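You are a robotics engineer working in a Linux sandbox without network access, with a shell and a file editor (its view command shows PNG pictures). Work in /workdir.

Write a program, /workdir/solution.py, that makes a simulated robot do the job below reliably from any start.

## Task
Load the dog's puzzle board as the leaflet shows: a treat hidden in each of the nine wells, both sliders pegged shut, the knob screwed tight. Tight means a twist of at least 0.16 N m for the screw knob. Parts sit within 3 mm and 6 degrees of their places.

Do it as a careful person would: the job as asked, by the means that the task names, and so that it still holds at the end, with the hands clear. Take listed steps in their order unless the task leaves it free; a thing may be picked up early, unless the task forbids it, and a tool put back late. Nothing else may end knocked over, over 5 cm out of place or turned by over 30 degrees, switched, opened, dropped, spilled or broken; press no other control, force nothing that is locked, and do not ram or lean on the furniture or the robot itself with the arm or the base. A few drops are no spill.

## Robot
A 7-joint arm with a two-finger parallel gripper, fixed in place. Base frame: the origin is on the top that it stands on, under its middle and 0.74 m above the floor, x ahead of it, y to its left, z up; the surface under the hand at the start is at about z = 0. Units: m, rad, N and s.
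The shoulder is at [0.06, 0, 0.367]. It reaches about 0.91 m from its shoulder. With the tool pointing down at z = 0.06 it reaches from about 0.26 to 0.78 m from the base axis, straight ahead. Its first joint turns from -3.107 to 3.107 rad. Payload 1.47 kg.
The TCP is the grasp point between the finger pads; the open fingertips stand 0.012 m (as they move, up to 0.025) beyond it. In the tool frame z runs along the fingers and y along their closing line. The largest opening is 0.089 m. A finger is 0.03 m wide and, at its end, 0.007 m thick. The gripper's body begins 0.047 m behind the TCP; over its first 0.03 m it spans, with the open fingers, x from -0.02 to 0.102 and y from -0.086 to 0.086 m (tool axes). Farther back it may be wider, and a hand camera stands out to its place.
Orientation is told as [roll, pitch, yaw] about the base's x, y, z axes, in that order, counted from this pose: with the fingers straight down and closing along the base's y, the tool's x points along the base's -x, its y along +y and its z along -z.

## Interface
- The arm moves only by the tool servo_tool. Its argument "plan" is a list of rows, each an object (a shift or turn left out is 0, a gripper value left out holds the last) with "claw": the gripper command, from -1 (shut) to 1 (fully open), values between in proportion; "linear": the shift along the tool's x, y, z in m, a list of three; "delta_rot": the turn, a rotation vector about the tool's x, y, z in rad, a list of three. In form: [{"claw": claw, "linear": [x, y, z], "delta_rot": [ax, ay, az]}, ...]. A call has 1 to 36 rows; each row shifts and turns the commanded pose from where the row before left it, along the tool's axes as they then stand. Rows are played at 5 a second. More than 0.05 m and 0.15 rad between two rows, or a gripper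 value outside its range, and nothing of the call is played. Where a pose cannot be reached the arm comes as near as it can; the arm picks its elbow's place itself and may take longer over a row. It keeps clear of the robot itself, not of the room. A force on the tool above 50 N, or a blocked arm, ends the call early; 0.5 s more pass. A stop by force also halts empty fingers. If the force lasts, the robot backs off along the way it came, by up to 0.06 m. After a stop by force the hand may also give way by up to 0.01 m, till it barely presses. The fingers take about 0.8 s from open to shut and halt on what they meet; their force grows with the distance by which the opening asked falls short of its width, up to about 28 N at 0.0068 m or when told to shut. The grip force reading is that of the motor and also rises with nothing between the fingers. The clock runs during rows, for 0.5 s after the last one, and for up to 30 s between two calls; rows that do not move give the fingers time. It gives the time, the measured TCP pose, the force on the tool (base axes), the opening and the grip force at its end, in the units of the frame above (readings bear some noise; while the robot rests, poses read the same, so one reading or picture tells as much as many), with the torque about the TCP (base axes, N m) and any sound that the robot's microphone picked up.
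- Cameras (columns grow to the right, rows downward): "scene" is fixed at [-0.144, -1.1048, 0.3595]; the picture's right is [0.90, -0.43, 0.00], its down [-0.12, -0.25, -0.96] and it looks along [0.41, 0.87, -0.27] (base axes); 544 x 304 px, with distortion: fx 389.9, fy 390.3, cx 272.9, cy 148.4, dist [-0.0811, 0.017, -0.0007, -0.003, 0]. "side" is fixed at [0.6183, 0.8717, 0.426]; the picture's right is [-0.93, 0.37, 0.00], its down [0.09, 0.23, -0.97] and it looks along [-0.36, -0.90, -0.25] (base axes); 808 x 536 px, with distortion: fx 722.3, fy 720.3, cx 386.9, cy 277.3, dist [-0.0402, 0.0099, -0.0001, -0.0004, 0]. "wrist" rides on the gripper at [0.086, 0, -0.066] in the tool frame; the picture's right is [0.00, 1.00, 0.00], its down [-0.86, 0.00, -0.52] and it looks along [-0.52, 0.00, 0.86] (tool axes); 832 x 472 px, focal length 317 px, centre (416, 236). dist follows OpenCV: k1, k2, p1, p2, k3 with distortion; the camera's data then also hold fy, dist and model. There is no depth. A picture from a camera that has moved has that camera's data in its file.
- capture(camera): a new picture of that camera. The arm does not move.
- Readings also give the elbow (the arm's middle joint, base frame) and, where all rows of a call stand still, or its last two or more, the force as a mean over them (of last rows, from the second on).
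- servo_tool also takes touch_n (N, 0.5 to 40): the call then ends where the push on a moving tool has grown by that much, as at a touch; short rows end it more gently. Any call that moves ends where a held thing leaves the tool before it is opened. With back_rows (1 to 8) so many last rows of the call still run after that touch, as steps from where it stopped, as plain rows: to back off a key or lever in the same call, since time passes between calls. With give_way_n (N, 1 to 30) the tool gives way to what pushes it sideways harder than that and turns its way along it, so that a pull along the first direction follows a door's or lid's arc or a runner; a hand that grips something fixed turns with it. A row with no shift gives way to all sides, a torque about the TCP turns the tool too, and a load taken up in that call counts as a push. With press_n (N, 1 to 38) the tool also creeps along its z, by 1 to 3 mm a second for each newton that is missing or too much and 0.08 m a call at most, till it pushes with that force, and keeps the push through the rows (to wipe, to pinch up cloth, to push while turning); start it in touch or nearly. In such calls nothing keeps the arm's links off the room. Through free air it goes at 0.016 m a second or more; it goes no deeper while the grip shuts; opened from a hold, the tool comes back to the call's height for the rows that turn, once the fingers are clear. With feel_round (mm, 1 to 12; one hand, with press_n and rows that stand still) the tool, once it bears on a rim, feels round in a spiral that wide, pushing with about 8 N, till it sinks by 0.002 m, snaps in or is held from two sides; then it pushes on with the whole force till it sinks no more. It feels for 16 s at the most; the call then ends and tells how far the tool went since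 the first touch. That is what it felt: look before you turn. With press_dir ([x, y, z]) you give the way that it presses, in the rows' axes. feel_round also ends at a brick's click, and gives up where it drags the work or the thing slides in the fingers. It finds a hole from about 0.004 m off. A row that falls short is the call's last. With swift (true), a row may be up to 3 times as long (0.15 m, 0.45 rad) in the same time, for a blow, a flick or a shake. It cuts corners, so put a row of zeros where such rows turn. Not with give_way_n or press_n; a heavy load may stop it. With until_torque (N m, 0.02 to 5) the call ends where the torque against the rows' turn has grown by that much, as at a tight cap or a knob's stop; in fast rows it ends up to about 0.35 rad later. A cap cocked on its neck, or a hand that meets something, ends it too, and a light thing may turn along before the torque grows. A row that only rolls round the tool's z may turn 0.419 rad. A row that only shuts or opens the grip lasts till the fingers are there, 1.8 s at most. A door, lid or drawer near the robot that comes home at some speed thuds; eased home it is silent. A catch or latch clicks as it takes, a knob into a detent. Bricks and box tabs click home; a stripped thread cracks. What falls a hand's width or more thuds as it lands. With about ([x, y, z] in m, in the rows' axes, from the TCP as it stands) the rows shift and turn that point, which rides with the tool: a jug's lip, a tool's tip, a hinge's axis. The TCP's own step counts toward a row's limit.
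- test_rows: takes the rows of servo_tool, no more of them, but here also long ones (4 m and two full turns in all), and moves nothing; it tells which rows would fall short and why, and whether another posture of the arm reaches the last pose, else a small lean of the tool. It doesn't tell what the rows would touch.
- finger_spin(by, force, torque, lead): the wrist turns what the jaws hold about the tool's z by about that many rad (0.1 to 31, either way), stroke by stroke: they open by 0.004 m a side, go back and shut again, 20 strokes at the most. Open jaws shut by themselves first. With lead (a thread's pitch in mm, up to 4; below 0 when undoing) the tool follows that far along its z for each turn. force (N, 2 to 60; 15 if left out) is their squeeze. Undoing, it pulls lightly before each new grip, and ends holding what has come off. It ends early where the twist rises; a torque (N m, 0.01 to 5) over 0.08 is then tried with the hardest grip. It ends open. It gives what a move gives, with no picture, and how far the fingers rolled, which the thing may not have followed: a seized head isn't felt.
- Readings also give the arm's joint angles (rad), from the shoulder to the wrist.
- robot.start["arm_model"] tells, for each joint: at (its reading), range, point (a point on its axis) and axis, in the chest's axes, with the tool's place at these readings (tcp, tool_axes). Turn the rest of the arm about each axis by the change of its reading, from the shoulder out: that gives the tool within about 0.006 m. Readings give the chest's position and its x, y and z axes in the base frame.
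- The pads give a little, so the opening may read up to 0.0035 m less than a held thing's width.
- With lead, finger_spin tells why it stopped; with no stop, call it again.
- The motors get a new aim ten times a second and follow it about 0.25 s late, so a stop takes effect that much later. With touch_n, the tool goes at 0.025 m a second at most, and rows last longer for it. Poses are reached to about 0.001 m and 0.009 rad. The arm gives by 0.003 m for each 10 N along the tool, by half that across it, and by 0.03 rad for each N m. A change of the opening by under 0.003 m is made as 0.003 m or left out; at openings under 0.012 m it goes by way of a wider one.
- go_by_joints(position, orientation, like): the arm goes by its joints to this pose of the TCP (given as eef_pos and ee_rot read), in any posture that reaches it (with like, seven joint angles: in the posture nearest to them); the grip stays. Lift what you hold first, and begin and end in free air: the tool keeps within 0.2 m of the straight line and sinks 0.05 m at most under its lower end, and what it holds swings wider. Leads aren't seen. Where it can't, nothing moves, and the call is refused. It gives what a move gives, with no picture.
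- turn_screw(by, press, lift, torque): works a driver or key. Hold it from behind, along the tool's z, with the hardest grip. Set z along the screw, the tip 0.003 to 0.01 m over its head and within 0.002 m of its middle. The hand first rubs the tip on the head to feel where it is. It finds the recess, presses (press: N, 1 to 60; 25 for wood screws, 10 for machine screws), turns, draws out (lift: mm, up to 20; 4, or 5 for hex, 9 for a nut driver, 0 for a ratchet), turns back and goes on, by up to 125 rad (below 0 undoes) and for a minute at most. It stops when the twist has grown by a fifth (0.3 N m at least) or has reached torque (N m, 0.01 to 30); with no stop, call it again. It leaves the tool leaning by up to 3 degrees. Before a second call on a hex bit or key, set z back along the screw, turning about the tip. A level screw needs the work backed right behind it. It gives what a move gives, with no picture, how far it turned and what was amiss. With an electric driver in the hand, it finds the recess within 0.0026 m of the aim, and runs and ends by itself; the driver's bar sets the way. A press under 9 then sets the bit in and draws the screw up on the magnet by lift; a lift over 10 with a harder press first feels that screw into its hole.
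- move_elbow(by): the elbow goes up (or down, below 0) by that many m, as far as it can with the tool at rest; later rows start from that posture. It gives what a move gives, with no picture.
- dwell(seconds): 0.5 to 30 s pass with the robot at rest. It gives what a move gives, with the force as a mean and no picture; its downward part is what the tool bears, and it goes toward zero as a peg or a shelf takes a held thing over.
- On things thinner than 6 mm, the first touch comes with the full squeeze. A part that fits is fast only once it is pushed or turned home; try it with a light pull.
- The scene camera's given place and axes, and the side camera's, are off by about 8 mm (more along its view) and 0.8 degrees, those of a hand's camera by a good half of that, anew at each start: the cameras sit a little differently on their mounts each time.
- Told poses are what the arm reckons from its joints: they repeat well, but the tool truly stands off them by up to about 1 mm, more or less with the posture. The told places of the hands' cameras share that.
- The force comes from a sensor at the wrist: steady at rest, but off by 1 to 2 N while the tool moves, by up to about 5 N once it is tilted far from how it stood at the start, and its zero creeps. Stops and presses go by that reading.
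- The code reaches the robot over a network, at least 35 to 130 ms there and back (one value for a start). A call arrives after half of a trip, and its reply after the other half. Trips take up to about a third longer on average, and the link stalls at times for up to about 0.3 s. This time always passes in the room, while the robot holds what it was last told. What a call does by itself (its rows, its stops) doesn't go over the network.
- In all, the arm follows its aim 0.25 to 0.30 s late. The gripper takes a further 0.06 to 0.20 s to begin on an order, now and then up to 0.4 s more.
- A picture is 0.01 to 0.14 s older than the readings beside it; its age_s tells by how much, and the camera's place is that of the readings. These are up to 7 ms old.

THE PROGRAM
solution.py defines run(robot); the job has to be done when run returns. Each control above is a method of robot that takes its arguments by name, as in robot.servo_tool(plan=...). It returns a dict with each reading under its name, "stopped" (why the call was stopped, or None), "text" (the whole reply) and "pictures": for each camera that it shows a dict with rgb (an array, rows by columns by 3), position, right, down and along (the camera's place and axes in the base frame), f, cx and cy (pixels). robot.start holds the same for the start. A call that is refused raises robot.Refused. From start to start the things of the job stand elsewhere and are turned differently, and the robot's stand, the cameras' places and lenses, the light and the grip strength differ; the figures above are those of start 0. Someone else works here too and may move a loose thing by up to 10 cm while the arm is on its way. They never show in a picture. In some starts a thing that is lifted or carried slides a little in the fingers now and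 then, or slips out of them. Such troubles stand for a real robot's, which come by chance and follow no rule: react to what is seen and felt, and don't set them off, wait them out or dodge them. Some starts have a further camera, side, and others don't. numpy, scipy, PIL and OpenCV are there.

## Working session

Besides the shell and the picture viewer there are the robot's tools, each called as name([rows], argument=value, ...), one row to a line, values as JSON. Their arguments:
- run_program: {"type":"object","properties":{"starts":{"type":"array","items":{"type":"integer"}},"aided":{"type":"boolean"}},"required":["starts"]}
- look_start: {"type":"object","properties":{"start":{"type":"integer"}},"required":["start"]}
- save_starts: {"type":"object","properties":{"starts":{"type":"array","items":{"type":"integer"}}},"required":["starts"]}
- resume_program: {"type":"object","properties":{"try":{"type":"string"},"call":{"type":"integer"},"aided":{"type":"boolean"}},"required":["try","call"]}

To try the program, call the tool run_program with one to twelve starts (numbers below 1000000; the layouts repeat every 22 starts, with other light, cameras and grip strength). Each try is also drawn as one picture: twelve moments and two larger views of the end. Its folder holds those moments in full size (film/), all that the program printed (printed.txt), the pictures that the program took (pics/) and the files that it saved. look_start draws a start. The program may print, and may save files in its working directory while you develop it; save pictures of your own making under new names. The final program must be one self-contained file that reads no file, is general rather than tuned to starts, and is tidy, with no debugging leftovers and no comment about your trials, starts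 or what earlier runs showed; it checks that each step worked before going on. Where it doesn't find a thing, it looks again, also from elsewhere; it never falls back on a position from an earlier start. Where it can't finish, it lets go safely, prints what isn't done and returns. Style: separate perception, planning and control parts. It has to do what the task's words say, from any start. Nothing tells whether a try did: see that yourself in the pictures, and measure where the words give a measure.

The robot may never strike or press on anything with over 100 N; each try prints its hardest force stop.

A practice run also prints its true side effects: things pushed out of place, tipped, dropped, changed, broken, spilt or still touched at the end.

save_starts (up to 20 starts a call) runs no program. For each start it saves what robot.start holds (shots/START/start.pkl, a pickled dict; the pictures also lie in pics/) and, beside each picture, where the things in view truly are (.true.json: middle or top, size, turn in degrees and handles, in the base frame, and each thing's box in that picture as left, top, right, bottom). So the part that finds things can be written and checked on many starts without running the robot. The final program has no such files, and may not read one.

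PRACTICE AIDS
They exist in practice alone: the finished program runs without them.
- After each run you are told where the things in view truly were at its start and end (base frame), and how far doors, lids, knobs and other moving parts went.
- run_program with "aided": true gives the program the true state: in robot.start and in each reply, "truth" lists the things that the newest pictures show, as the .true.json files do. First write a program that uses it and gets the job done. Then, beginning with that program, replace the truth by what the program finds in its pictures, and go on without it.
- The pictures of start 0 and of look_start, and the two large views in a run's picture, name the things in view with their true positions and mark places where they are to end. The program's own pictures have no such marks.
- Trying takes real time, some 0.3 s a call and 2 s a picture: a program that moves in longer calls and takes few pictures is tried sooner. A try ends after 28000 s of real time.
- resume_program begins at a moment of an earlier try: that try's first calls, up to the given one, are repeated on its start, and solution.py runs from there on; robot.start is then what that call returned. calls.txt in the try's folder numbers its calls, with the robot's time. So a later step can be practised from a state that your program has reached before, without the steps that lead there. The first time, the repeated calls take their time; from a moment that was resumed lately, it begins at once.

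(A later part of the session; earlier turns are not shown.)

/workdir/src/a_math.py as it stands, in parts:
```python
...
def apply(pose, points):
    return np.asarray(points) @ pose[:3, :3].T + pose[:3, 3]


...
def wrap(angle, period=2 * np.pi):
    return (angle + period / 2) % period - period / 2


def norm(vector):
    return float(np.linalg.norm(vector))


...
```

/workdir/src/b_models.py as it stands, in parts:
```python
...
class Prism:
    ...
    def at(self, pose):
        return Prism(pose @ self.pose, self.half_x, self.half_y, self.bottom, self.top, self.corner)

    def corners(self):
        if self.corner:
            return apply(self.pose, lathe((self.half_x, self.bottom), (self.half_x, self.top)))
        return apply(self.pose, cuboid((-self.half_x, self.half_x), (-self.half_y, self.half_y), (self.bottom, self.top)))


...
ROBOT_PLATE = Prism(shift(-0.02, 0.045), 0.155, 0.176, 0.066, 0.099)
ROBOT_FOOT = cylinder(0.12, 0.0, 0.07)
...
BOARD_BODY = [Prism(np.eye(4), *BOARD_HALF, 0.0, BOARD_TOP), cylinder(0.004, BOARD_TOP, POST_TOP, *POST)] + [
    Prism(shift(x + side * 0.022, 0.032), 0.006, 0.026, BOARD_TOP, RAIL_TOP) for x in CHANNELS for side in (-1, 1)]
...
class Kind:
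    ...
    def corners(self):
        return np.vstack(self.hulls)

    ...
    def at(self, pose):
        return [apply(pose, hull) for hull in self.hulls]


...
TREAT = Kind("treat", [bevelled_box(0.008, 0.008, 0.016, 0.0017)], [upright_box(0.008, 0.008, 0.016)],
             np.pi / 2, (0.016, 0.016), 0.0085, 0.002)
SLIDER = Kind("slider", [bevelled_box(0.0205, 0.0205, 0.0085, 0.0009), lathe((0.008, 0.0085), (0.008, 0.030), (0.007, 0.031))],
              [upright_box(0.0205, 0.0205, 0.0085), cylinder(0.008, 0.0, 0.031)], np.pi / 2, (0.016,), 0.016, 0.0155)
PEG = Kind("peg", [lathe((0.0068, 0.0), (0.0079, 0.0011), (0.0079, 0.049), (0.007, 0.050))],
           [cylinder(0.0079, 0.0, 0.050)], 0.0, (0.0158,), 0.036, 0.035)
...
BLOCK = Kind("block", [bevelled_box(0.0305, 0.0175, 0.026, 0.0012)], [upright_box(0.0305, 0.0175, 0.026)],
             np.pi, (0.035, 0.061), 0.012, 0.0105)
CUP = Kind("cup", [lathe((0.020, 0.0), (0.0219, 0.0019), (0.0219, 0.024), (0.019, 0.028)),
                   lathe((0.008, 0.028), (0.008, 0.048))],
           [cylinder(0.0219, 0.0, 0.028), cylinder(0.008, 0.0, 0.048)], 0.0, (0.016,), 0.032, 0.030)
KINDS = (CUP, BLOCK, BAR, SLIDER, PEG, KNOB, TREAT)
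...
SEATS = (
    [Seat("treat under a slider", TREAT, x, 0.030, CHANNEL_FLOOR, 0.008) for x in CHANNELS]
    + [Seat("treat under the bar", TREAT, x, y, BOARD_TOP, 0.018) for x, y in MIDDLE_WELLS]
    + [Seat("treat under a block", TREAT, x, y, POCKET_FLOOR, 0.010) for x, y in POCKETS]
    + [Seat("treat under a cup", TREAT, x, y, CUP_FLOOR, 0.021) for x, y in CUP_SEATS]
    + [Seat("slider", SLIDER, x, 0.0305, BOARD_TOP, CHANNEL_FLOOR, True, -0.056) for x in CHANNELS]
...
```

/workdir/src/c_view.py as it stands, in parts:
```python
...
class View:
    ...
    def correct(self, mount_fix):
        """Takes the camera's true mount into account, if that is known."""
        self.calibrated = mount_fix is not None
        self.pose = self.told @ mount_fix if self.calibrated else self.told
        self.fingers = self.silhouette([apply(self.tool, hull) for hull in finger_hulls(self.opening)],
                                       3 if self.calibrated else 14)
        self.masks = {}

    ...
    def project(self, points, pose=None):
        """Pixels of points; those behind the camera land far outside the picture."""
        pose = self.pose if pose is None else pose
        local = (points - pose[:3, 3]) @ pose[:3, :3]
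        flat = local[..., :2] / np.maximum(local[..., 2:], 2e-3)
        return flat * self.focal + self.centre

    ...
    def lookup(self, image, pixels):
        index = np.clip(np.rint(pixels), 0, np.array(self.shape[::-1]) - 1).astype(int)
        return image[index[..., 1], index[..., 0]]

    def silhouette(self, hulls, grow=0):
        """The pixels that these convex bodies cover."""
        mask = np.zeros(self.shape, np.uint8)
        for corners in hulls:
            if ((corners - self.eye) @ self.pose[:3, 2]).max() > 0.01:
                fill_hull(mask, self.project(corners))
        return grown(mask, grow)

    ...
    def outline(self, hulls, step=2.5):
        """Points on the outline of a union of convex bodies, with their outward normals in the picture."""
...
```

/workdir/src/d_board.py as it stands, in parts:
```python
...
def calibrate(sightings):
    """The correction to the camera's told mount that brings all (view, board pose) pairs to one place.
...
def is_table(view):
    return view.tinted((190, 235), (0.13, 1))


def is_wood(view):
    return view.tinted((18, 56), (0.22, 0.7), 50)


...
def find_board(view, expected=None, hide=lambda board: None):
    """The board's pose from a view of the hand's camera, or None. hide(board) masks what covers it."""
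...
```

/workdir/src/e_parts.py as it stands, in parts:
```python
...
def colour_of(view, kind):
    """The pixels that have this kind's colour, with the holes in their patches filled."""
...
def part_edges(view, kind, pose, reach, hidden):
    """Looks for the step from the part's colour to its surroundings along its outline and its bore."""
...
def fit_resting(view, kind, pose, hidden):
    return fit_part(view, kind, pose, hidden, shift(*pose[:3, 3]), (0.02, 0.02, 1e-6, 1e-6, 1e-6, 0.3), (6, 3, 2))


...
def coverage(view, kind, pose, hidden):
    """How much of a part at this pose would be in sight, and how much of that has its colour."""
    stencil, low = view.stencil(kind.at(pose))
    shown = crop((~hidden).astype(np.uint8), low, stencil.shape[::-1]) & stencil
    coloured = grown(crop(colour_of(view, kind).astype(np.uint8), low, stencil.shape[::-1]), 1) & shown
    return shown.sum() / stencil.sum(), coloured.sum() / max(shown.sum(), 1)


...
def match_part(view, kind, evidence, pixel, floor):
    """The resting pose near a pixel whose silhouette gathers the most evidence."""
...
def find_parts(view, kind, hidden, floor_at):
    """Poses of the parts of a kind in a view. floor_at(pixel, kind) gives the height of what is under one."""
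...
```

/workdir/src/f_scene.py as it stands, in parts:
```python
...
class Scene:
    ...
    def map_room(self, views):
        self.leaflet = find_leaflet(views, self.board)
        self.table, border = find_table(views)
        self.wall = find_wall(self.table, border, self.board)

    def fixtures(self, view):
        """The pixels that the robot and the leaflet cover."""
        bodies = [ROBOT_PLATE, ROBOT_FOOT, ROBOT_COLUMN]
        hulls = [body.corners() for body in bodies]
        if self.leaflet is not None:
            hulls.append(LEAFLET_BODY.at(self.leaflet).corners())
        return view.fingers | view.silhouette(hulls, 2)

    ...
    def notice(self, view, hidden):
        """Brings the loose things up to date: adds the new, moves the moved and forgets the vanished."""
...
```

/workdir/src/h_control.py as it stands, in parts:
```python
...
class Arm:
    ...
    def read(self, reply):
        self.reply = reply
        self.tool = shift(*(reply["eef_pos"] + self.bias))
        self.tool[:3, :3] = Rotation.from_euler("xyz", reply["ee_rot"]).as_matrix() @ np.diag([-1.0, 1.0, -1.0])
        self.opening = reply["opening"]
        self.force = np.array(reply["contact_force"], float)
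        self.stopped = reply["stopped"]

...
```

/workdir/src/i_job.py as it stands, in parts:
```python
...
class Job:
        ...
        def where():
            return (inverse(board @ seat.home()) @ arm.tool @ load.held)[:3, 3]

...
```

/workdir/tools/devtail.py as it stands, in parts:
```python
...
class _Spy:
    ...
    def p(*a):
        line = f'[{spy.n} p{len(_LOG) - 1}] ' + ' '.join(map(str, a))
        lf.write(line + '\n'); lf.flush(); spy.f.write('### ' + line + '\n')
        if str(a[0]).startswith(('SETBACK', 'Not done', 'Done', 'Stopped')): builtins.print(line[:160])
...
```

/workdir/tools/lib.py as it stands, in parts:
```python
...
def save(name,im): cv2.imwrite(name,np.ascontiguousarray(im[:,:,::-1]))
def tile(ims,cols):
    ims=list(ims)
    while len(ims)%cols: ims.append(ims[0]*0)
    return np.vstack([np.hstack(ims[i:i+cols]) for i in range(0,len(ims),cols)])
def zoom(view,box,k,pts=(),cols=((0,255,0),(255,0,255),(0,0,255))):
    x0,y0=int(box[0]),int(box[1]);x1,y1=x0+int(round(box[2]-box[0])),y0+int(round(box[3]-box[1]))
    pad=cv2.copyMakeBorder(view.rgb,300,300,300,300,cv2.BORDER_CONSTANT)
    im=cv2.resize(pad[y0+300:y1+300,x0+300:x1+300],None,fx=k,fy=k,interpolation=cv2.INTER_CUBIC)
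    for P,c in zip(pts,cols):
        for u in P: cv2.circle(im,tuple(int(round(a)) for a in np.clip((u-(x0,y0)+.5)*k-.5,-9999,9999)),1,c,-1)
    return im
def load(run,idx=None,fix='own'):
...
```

```bash
cd /workdir; cat > /tmp/t.py <<'E'
exec(open('/workdir/tools/lib.py').read())
V=load('runs/010_start12',[16,36,37]);ims=[]
for i,kind,box in ((16,PEG,(340,170,490,320)),(36,CUP,(215,215,365,365)),(37,CUP,(305,195,455,345))):
    v=V[i];left=colour_of(v,kind)&~v.fingers
    others = np.any([colour_of(v, o) for o in (CUP, BLOCK, SLIDER, PEG) if o is not kind], axis=0);hid=v.fingers|others&~left
    ev=np.where(left,1.,np.where(hid,-.05,-1.)).astype(np.float32)
    px=np.array([(box[0]+box[2])/2,(box[1]+box[3])/2])
    m=match_part(v,kind,ev,px,0.);p,a=fit_resting(v,kind,m,hid)
    print(i,m[:3,3],p[:3,3],a,coverage(v,kind,p,hid),len(find_parts(v,kind,v.fingers,lambda *a:0.)))
    e=part_edges(v,kind,p,2,hid)
    ims.append(zoom(v,box,3.3,[v.project(v.outline(kind.at(p))[0]),e.pixels]))
save('/tmp/a.png',tile(ims,3))
E
python3 /tmp/t.py
```

```text
16 [ 0.32192262 -0.53644837 -0.        ] [ 0.32659426 -0.54127688 -0.        ] 0.5757575757575758 (np.float64(1.0), np.float64(0.6966773847802786)) 0
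36 [ 0.45555349 -0.62271162 -0.        ] [ 0.45635871 -0.62254524 -0.        ] 0.8543689320388349 (np.float64(1.0), np.float64(0.9627381554543922)) 1
37 [ 0.46914765 -0.60970857 -0.        ] [ 0.46909539 -0.61077426 -0.        ] 1.0 (np.float64(0.8844202217628265), np.float64(0.972163195920102)) 1
```

View /tmp/a.png

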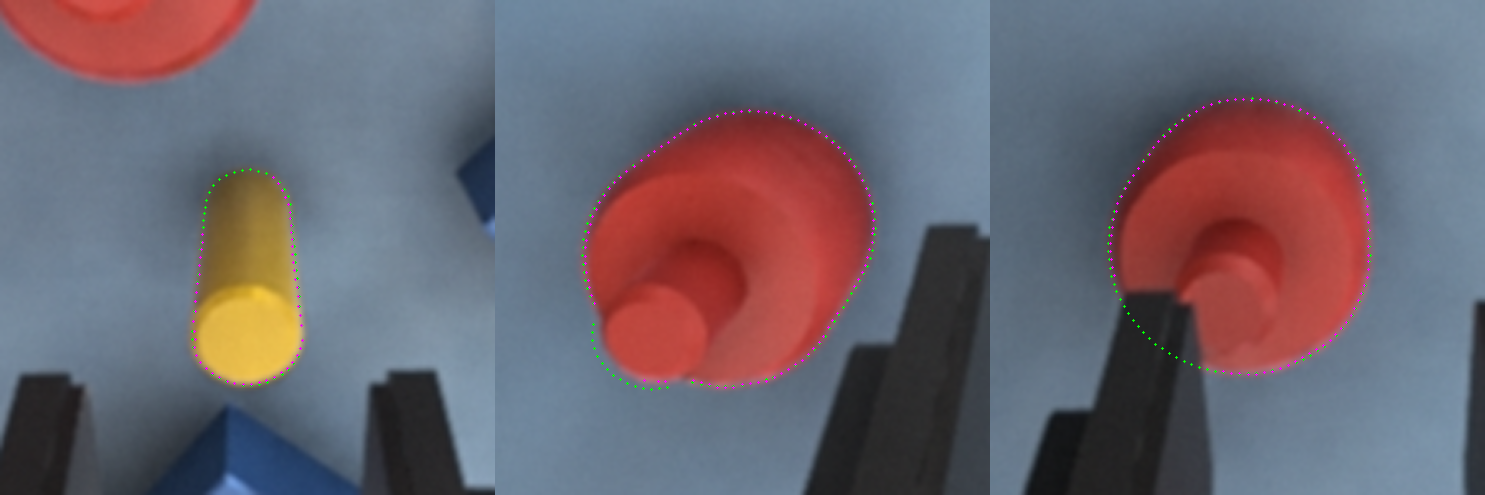

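```bash
cd /workdir; cat tools/e1.py | head -30; cat > /tmp/t.py <<'E'
exec(open('/workdir/tools/lib.py').read())
out={}
for run in sorted(glob.glob('runs/008_*')):
    V=load(run,fix='last')[:7]; fix=V[-1].info['fix']
    L=pickle.load(open(run+'/views.pkl','rb'))
    if fix is None:
        b=L[-1]['board'];S=[(v,find_board(v,b)) for v in V[1:]];S=[s for s in S if s[1] is not None];fix,b,_=calibrate(S)
    else: b=L[-1]['board']
    for v in V: v.correct(fix)
    sc=Scene();sc.board=b;sc.map_room(V[:4])
    for v in V[1:]: sc.notice(v,v.fingers)
    px={k.name:[] for k in KINDS};px['wood']=[];px['table']=[];px['woodall']=[]
    for v in V[1:]:
        for t in sc.loose:
            m=v.silhouette(t.kind.at(t.pose),-2)&~sc.fixtures(v)
            if coverage(v,t.kind,t.pose,v.fingers)[1]>.5: px[t.kind.name].append(v.smooth[m])
        m=v.silhouette([BOARD_BODY[0].at(b).corners()],-3)&~sc.fixtures(v)
        px['woodall'].append(v.smooth[m]);px['wood'].append(v.smooth[m&is_wood(v)&(v.val>np.percentile(v.val[m],40) if m.any() else True)]);px['table'].append(v.smooth[is_table(v)][::20])
    out[run]={k:np.vstack(p) for k,p in px.items() if p}
pickle.dump(out,open('/tmp/px.pkl','wb'))
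E
python3 /tmp/t.py; cat > /tmp/t2.py <<'E'
exec(open('/workdir/tools/lib.py').read())
O=pickle.load(open('/tmp/px.pkl','rb'))
def hs(p):
    h=cv2.cvtColor(p[None].astype(np.float32),cv2.COLOR_RGB2HSV)[0];h[:,0]=wrap(h[:,0]-100,360)+100;return h
for r,d in O.items():
    w=np.median(d['wood'],0);t=np.median(d['table'],0);print(r[9:],np.round(w),np.round(w/w[1],2),np.round(t),np.round(t/t[1],2))
W=np.mean([np.median(d['wood'],0)/np.median(d['wood'],0)[1] for d in O.values()],0);print(W)
for k in ('woodall','peg','bar','treat','cup','table','block'):
  print(k)
  for r,d in O.items():
    if k not in d: continue
    w=np.median(d['wood'],0);g=W/(w/w[1]);s=''
    for p in (d[k],d[k]*g):
        h=hs(p);s+=f"   H{np.round(np.percentile(h[:,0],[3,50,97])).astype(int)} S{np.round(np.percentile(h[:,1],[3,50,97]),2)}"
    print(' ',r[14:],s,np.round(np.percentile(h[:,2],[3,50,97])/w[0],2))
E
python3 /tmp/t2.py
```

```text
exec(open('/workdir/tools/lib.py').read())
NAMES={'liver treat':TREAT,'cover cup':CUP,'bone block':BLOCK,'slider lid':SLIDER}
SC={}
for run in sys.argv[1:]:
    V=load(run,fix='last');sc=Scene();sc.board=V[-1].info['board'];sc.map_room(V[:4])
    tr={}
    for v in V:
        for t in v.info['truth']:
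            if t['name'] in NAMES: tr[tuple(t['centre'])]=t
    o=run[9:]+' ';t0=time.time()
    for i,v in enumerate(V):
        sc.notice(v,v.fingers)
        if i in(3,6,len(V)-1): o+=''.join(str(min(sum(t.kind is k for t in sc.loose),99))+',' for k in KINDS)+' '
    for k in NAMES.values():
        E=[]
        for t in tr.values():
            if NAMES[t['name']] is k:
                c=[x for x in sc.loose if x.kind is k]
                if not c: continue
                x=min(c,key=lambda x:norm(x.pose[:2,3]-t['centre'][:2]))
                E.append((norm(x.pose[:2,3]-t['centre'][:2])*1e3,abs(np.degrees(wrap(yaw_of(x.pose)-np.radians(t['yaw']),k.period))) if k.period else 0))
        o+=f' {k.name} {np.max(E,0).round(1)}' if E else ''
    print(o,round((time.time()-t0)/len(V),2))
    SC[run]=[(t.kind.name,t.pose) for t in sc.loose]
pickle.dump(SC,open('/tmp/sc.pkl','wb'))
start12 [244. 200. 144.] [1.22 1.   0.72] [127. 151. 172.] [0.84 1.   1.14]
start17 [207. 170. 123.] [1.22 1.   0.73] [116. 139. 161.] [0.83 1.   1.16]
start20 [217. 179. 133.] [1.21 1.   0.74] [121. 144. 167.] [0.84 1.   1.16]
start21 [208. 174. 127.] [1.2  1.   0.73] [113. 138. 161.] [0.82 1.   1.17]
start3 [216. 177. 132.] [1.22 1.   0.75] [112. 135. 159.] [0.83 1.   1.18]
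start5 [211. 169. 123.] [1.25 1.   0.73] [106. 127. 148.] [0.84 1.   1.17]
start7 [216. 180. 140.] [1.2  1.   0.78] [117. 143. 176.] [0.82 1.   1.23]
start9 [199. 161. 113.] [1.24 1.   0.7 ] [ 99. 118. 137.] [0.84 1.   1.16]
[1.220162  1.        0.7352177]
woodall
  12    H[29 33 46] S[0.04 0.42 0.57]   H[28 32 50] S[0.02 0.41 0.56] [0.36 0.95 1.05]
  17    H[28 33 35] S[0.03 0.41 0.58]   H[27 33 35] S[0.03 0.4  0.58] [0.36 0.94 1.14]
  20    H[27 32 40] S[0.04 0.4  0.57]   H[27 32 39] S[0.06 0.41 0.57] [0.35 0.95 1.18]
  21    H[31 34 39] S[0.03 0.41 0.58]   H[28 33 35] S[0.02 0.41 0.58] [0.33 0.96 1.2 ]
  3    H[18 32 35] S[0.04 0.4  0.56]   H[27 32 35] S[0.05 0.41 0.57] [0.36 0.94 1.14]
  5    H[25 31 33] S[0.05 0.43 0.59]   H[29 33 35] S[0.02 0.41 0.58] [0.33 0.93 1.1 ]
  7    H[27 31 50] S[0.04 0.36 0.53]   H[29 33 35] S[0.07 0.4  0.56] [0.34 0.94 1.16]
  9    H[29 33 34] S[0.08 0.44 0.61]   H[29 33 34] S[0.05 0.41 0.58] [0.34 0.93 1.13]
peg
  12    H[40 44 56] S[0.45 0.7  0.78]   H[40 44 56] S[0.44 0.69 0.77] [0.43 0.64 1.05]
  17    H[31 46 52] S[0.24 0.67 0.73]   H[31 46 52] S[0.23 0.66 0.73] [0.46 0.67 1.22]
  20    H[ 40  44 220] S[0.19 0.66 0.73]   H[ 39  43 220] S[0.18 0.66 0.74] [0.53 0.72 1.18]
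  21    H[43 46 60] S[0.43 0.66 0.73]   H[42 45 58] S[0.44 0.67 0.74] [0.53 0.78 1.24]
  3    H[44 46 57] S[0.43 0.67 0.73]   H[44 46 57] S[0.44 0.68 0.73] [0.54 0.73 1.18]
  5    H[43 44 49] S[0.49 0.73 0.76]   H[44 46 51] S[0.48 0.73 0.76] [0.47 0.66 1.17]
  7    H[44 45 50] S[0.5  0.64 0.71]   H[44 45 49] S[0.53 0.66 0.73] [0.53 0.63 1.19]
  9    H[42 44 45] S[0.57 0.78 0.82]   H[43 45 46] S[0.54 0.76 0.81] [0.46 0.66 1.07]
bar
  12    H[23 26 30] S[0.58 0.71 0.79]   H[23 26 30] S[0.57 0.71 0.78] [0.56 1.03 1.05]
  17    H[22 25 29] S[0.56 0.65 0.76]   H[22 25 29] S[0.55 0.64 0.76] [0.52 1.21 1.23]
  20    H[22 25 30] S[0.59 0.68 0.77]   H[22 25 30] S[0.59 0.68 0.77] [0.46 1.09 1.18]
  21    H[22 26 29] S[0.53 0.62 0.78]   H[21 25 28] S[0.53 0.63 0.78] [0.53 1.14 1.24]
  3    H[22 26 27] S[0.56 0.75 0.81]   H[22 26 27] S[0.56 0.76 0.81] [0.41 1.01 1.06]
  5    H[21 26 27] S[0.59 0.73 0.8 ]   H[22 26 28] S[0.57 0.73 0.8 ] [0.45 1.08 1.12]
  7    H[21 24 27] S[0.59 0.7  0.78]   H[22 25 27] S[0.62 0.72 0.8 ] [0.48 1.06 1.11]
  9    H[23 25 27] S[0.63 0.76 0.83]   H[23 25 27] S[0.6  0.74 0.82] [0.53 1.04 1.14]
treat
  12    H[15 17 23] S[0.31 0.52 0.57]   H[13 17 22] S[0.3  0.51 0.56] [0.24 0.37 0.73]
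  17    H[13 18 24] S[0.43 0.52 0.61]   H[13 17 24] S[0.42 0.52 0.6 ] [0.2  0.33 0.94]
  20    H[13 17 20] S[0.35 0.51 0.58]   H[14 17 20] S[0.36 0.51 0.59] [0.17 0.46 0.96]
  21    H[14 17 24] S[0.42 0.51 0.57]   H[13 16 23] S[0.42 0.51 0.57] [0.19 0.29 0.76]
  3    H[11 16 23] S[0.36 0.51 0.58]   H[12 17 24] S[0.37 0.52 0.58] [0.19 0.31 0.74]
  5    H[14 16 20] S[0.44 0.52 0.62]   H[14 17 21] S[0.42 0.51 0.61] [0.18 0.36 0.78]
  7    H[ 5 13 22] S[0.34 0.45 0.51]   H[ 9 16 23] S[0.39 0.49 0.54] [0.22 0.4  0.87]
  9    H[16 18 24] S[0.47 0.54 0.62]   H[14 17 23] S[0.44 0.51 0.6 ] [0.21 0.62 0.79]
cup
  12    H[-2  3  4] S[0.47 0.68 0.77]   H[-2  2  4] S[0.47 0.67 0.76] [0.43 0.77 1.03]
  17    H[-3  2  4] S[0.49 0.68 0.76]   H[-4  2  4] S[0.48 0.67 0.76] [0.44 0.75 0.98]
  20    H[-3  2  3] S[0.49 0.64 0.73]   H[-2  2  4] S[0.5  0.64 0.74] [0.43 0.77 1.15]
  21    H[-2  2  3] S[0.48 0.64 0.78]   H[-2  2  3] S[0.49 0.64 0.78] [0.41 0.78 1.15]
  3    H[-4  1  3] S[0.47 0.66 0.78]   H[-3  2  4] S[0.48 0.66 0.78] [0.41 0.75 1.06]
  5    H[-2  2  4] S[0.52 0.68 0.79]   H[-2  2  4] S[0.51 0.67 0.79] [0.37 0.66 0.95]
  7    H[-3  0  2] S[0.58 0.66 0.75]   H[-1  2  4] S[0.61 0.68 0.76] [0.48 0.72 0.91]
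  9    H[0 3 4] S[0.58 0.69 0.8 ]   H[-2  2  4] S[0.55 0.68 0.79] [0.39 0.66 0.91]
table
  12    H[207 209 213] S[0.22 0.26 0.32]   H[209 211 215] S[0.23 0.27 0.33] [0.4  0.72 0.9 ]
  17    H[207 210 215] S[0.22 0.28 0.35]   H[208 211 216] S[0.23 0.29 0.35] [0.36 0.79 1.03]
  20    H[207 210 214] S[0.23 0.28 0.36]   H[207 209 214] S[0.21 0.26 0.35] [0.35 0.76 1.15]
  21    H[207 209 213] S[0.24 0.3  0.37]   H[209 211 215] S[0.24 0.29 0.36] [0.32 0.77 1.05]
  3    H[210 212 216] S[0.24 0.29 0.36]   H[208 210 215] S[0.23 0.28 0.35] [0.38 0.73 1.  ]
  5    H[210 212 216] S[0.23 0.27 0.37]   H[209 211 215] S[0.25 0.3  0.38] [0.31 0.71 0.91]
  7    H[212 214 217] S[0.29 0.33 0.38]   H[207 209 213] S[0.24 0.29 0.34] [0.46 0.77 0.92]
  9    H[207 209 212] S[0.23 0.27 0.31]   H[211 212 215] S[0.27 0.31 0.35] [0.45 0.72 0.94]
block
  12    H[ 58 216 221] S[0.   0.49 0.59]   H[216 218 241] S[0.02 0.5  0.6 ] [0.29 0.91 1.06]
  17    H[ 32 217 223] S[0.   0.5  0.66]   H[215 218 236] S[0.01 0.5  0.66] [0.27 0.93 1.24]
  20    H[ 29 217 222] S[0.   0.49 0.67]   H[ 27 217 223] S[0.01 0.48 0.67] [0.29 0.94 1.18]
  21    H[ 36 217 219] S[0.02 0.5  0.67]   H[ 32 218 224] S[0.01 0.49 0.67] [0.23 0.9  1.23]
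  3    H[-43 217 242] S[0.01 0.55 0.66]   H[ 18 216 227] S[0.01 0.55 0.66] [0.35 0.85 1.15]
  5    H[ 12 219 227] S[0.02 0.45 0.66]   H[ 27 218 221] S[0.01 0.47 0.67] [0.26 0.86 1.16]
  7    H[  6 219 224] S[0.01 0.52 0.72]   H[ 42 217 219] S[0.03 0.48 0.7 ] [0.37 0.85 1.19]
  9    H[ 30 217 222] S[0.02 0.5  0.68]   H[ 31 219 230] S[0.02 0.52 0.7 ] [0.26 0.73 1.2 ]
```

```bash
cd /workdir; cat > /tmp/t.py <<'E'
exec(open('/workdir/tools/lib.py').read())
V=load('runs/009_start5');ims=[]
T=[s for s in SEATS if s.kind is TREAT]
for n,s in enumerate(T):
    v=V[9+3*n];b=v.info['board'];c=v.project(apply(b,(s.x,s.y,s.floor+.012)));box=(c[0]-40,c[1]-40,c[0]+40,c[1]+40)
    ims.append(zoom(v,box,2.1))
for n,s in enumerate(T):
    v=V[9+3*n];b=v.info['board'];c=v.project(apply(b,(s.x,s.y,s.floor+.012)));box=(c[0]-40,c[1]-40,c[0]+40,c[1]+40)
    v.rgb=v.rgb.copy();v.rgb[colour_of(v,TREAT)]=(0,255,0);ims.append(zoom(v,box,2.1))
a=tile(ims,9);v=V[33];w=load('runs/009_start5',[33])[33]
save('/tmp/a.png',np.vstack([a,cv2.resize(np.hstack([w.rgb,v.rgb]),(a.shape[1],430))]))
E
python3 /tmp/t.py
```

```text
(no output)
```

View /tmp/a.png

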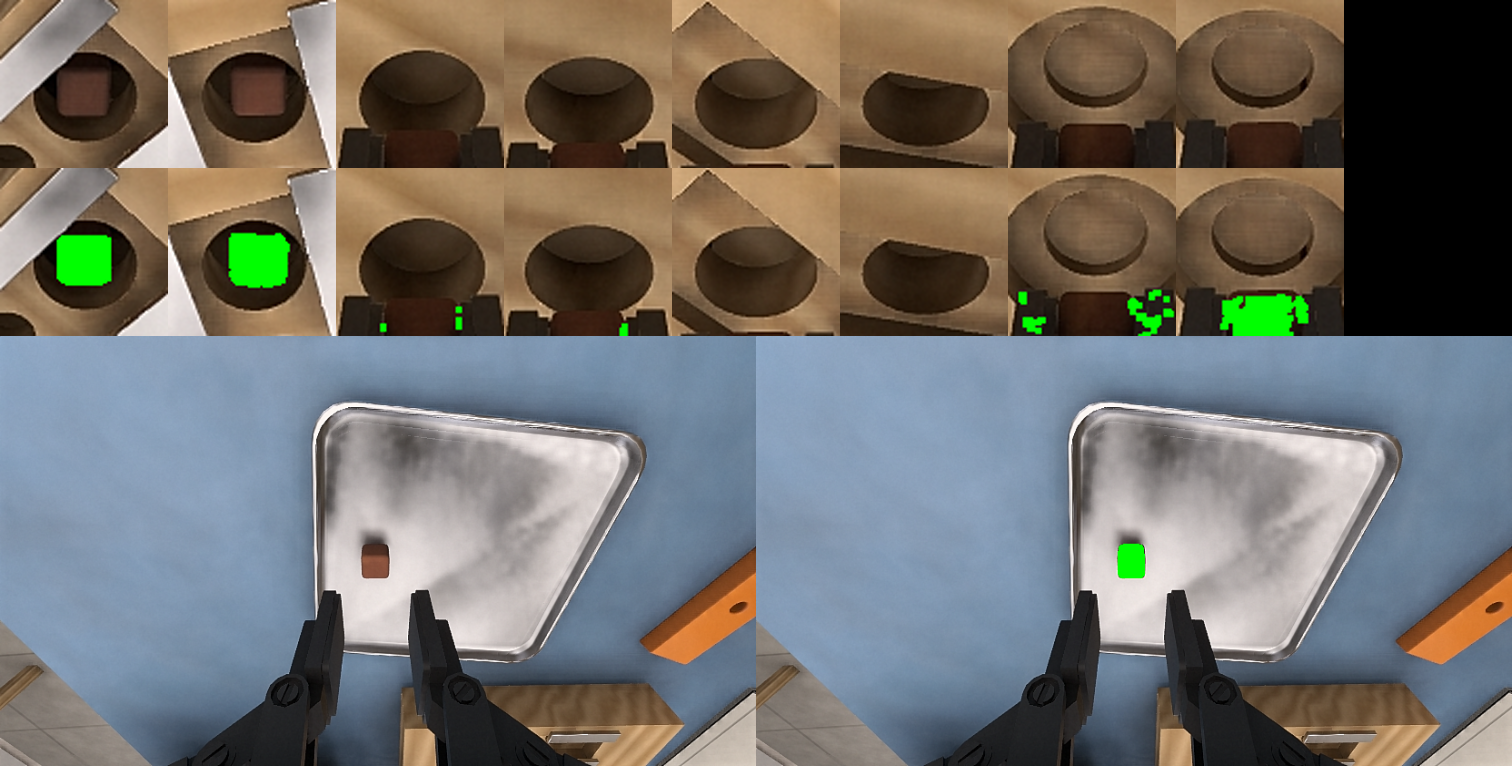

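```bash
cd /workdir; cat > /tmp/t.py <<'E'
exec(open('/workdir/tools/lib.py').read())
ims=[]
for run in ('runs/008_start21','runs/008_start17'):
    V=load(run,fix='last');c=np.array([.1,.22,.05])
    best=sorted(V,key=lambda v:norm(v.project(c)-(416,200))+1e4*v.lookup(v.fingers,v.project(c)))[:2]
    print([t['centre'][:2]+[t['yaw']] for t in V[-1].info['truth'] if 'treat' in t['name']])
    for v in best:
        P=ROBOT_PLATE.corners();pts=np.vstack([np.linspace(a,b,60) for a,b in itertools.combinations(P,2) if (np.abs(a-b)>1e-6).sum()==1])
        ims.append(zoom(v,(0,0,832,472),.92,[v.project(pts),v.project(ROBOT_FOOT.corners())]))
save('/tmp/a.png',tile(ims,2))
for run in ['runs/009_start5']:
    L=pickle.load(open(run+'/views.pkl','rb'));print([t['size'] for t in L[-1]['truth'] if 'treat' in t['name']])
    V=load(run,[8,11,15,18,27,30])
    for v in V:
        if v: p=v.project(apply(v.tool,(0,0,.026))).astype(int);print(v.smooth[p[1]-4:p[1]+5,p[0]-6:p[0]+7].mean((0,1)).round(), v.smooth[p[1]+12:p[1]+20,p[0]-6:p[0]+7].mean((0,1)).round(),v.smooth[p[1]+10:p[1]+20,p[0]+28:p[0]+34].mean((0,1)).round())
E
python3 /tmp/t.py; ls shots | head -30; ls shots/21 shots/21/pics
```

```text
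[[-0.013, 0.266, -36.0], [0.028, 0.247, -19.0], [0.07, 0.227, -25.0], [0.007, 0.308, -31.0], [0.048, 0.288, -14.0], [0.09, 0.269, -20.0], [0.026, 0.35, -26.0], [0.068, 0.33, -32.0], [0.109, 0.31, -15.0]]
[[0.177, 0.316, -119.0], [0.163, 0.273, -102.0], [0.148, 0.229, -108.0], [0.221, 0.302, -114.0], [0.206, 0.258, -97.0], [0.192, 0.215, -103.0], [0.264, 0.287, -109.0], [0.25, 0.244, -115.0], [0.235, 0.2, -98.0]]
[[0.016, 0.016, 0.016], [0.016, 0.016, 0.016], [0.016, 0.016, 0.016], [0.016, 0.016, 0.016], [0.016, 0.016, 0.016], [0.016, 0.016, 0.016], [0.016, 0.016, 0.016], [0.016, 0.016, 0.016], [0.016, 0.016, 0.016]]
[32. 17. 12.] [28. 17. 13.] [32. 27. 24.]
[45. 25. 17.] [33. 20. 15.] [32. 27. 24.]
[43. 23. 15.] [29. 17. 12.] [38. 30. 24.]
[48. 25. 15.] [33. 19. 14.] [40. 32. 23.]
[41. 22. 14.] [31. 18. 14.] [32. 28. 25.]
[49. 28. 19.] [27. 15. 11.] [36. 32. 29.]
0
1
10
11
12
13
14
15
16
17
18
19
2
20
21
3
4
5
6
7
8
9
shots/21:
pics
start.pkl

shots/21/pics:
000_scene.json
000_scene.png
000_scene.true.json
000_side.json
000_side.png
000_side.true.json
000_wrist.json
000_wrist.png
000_wrist.true.json
```

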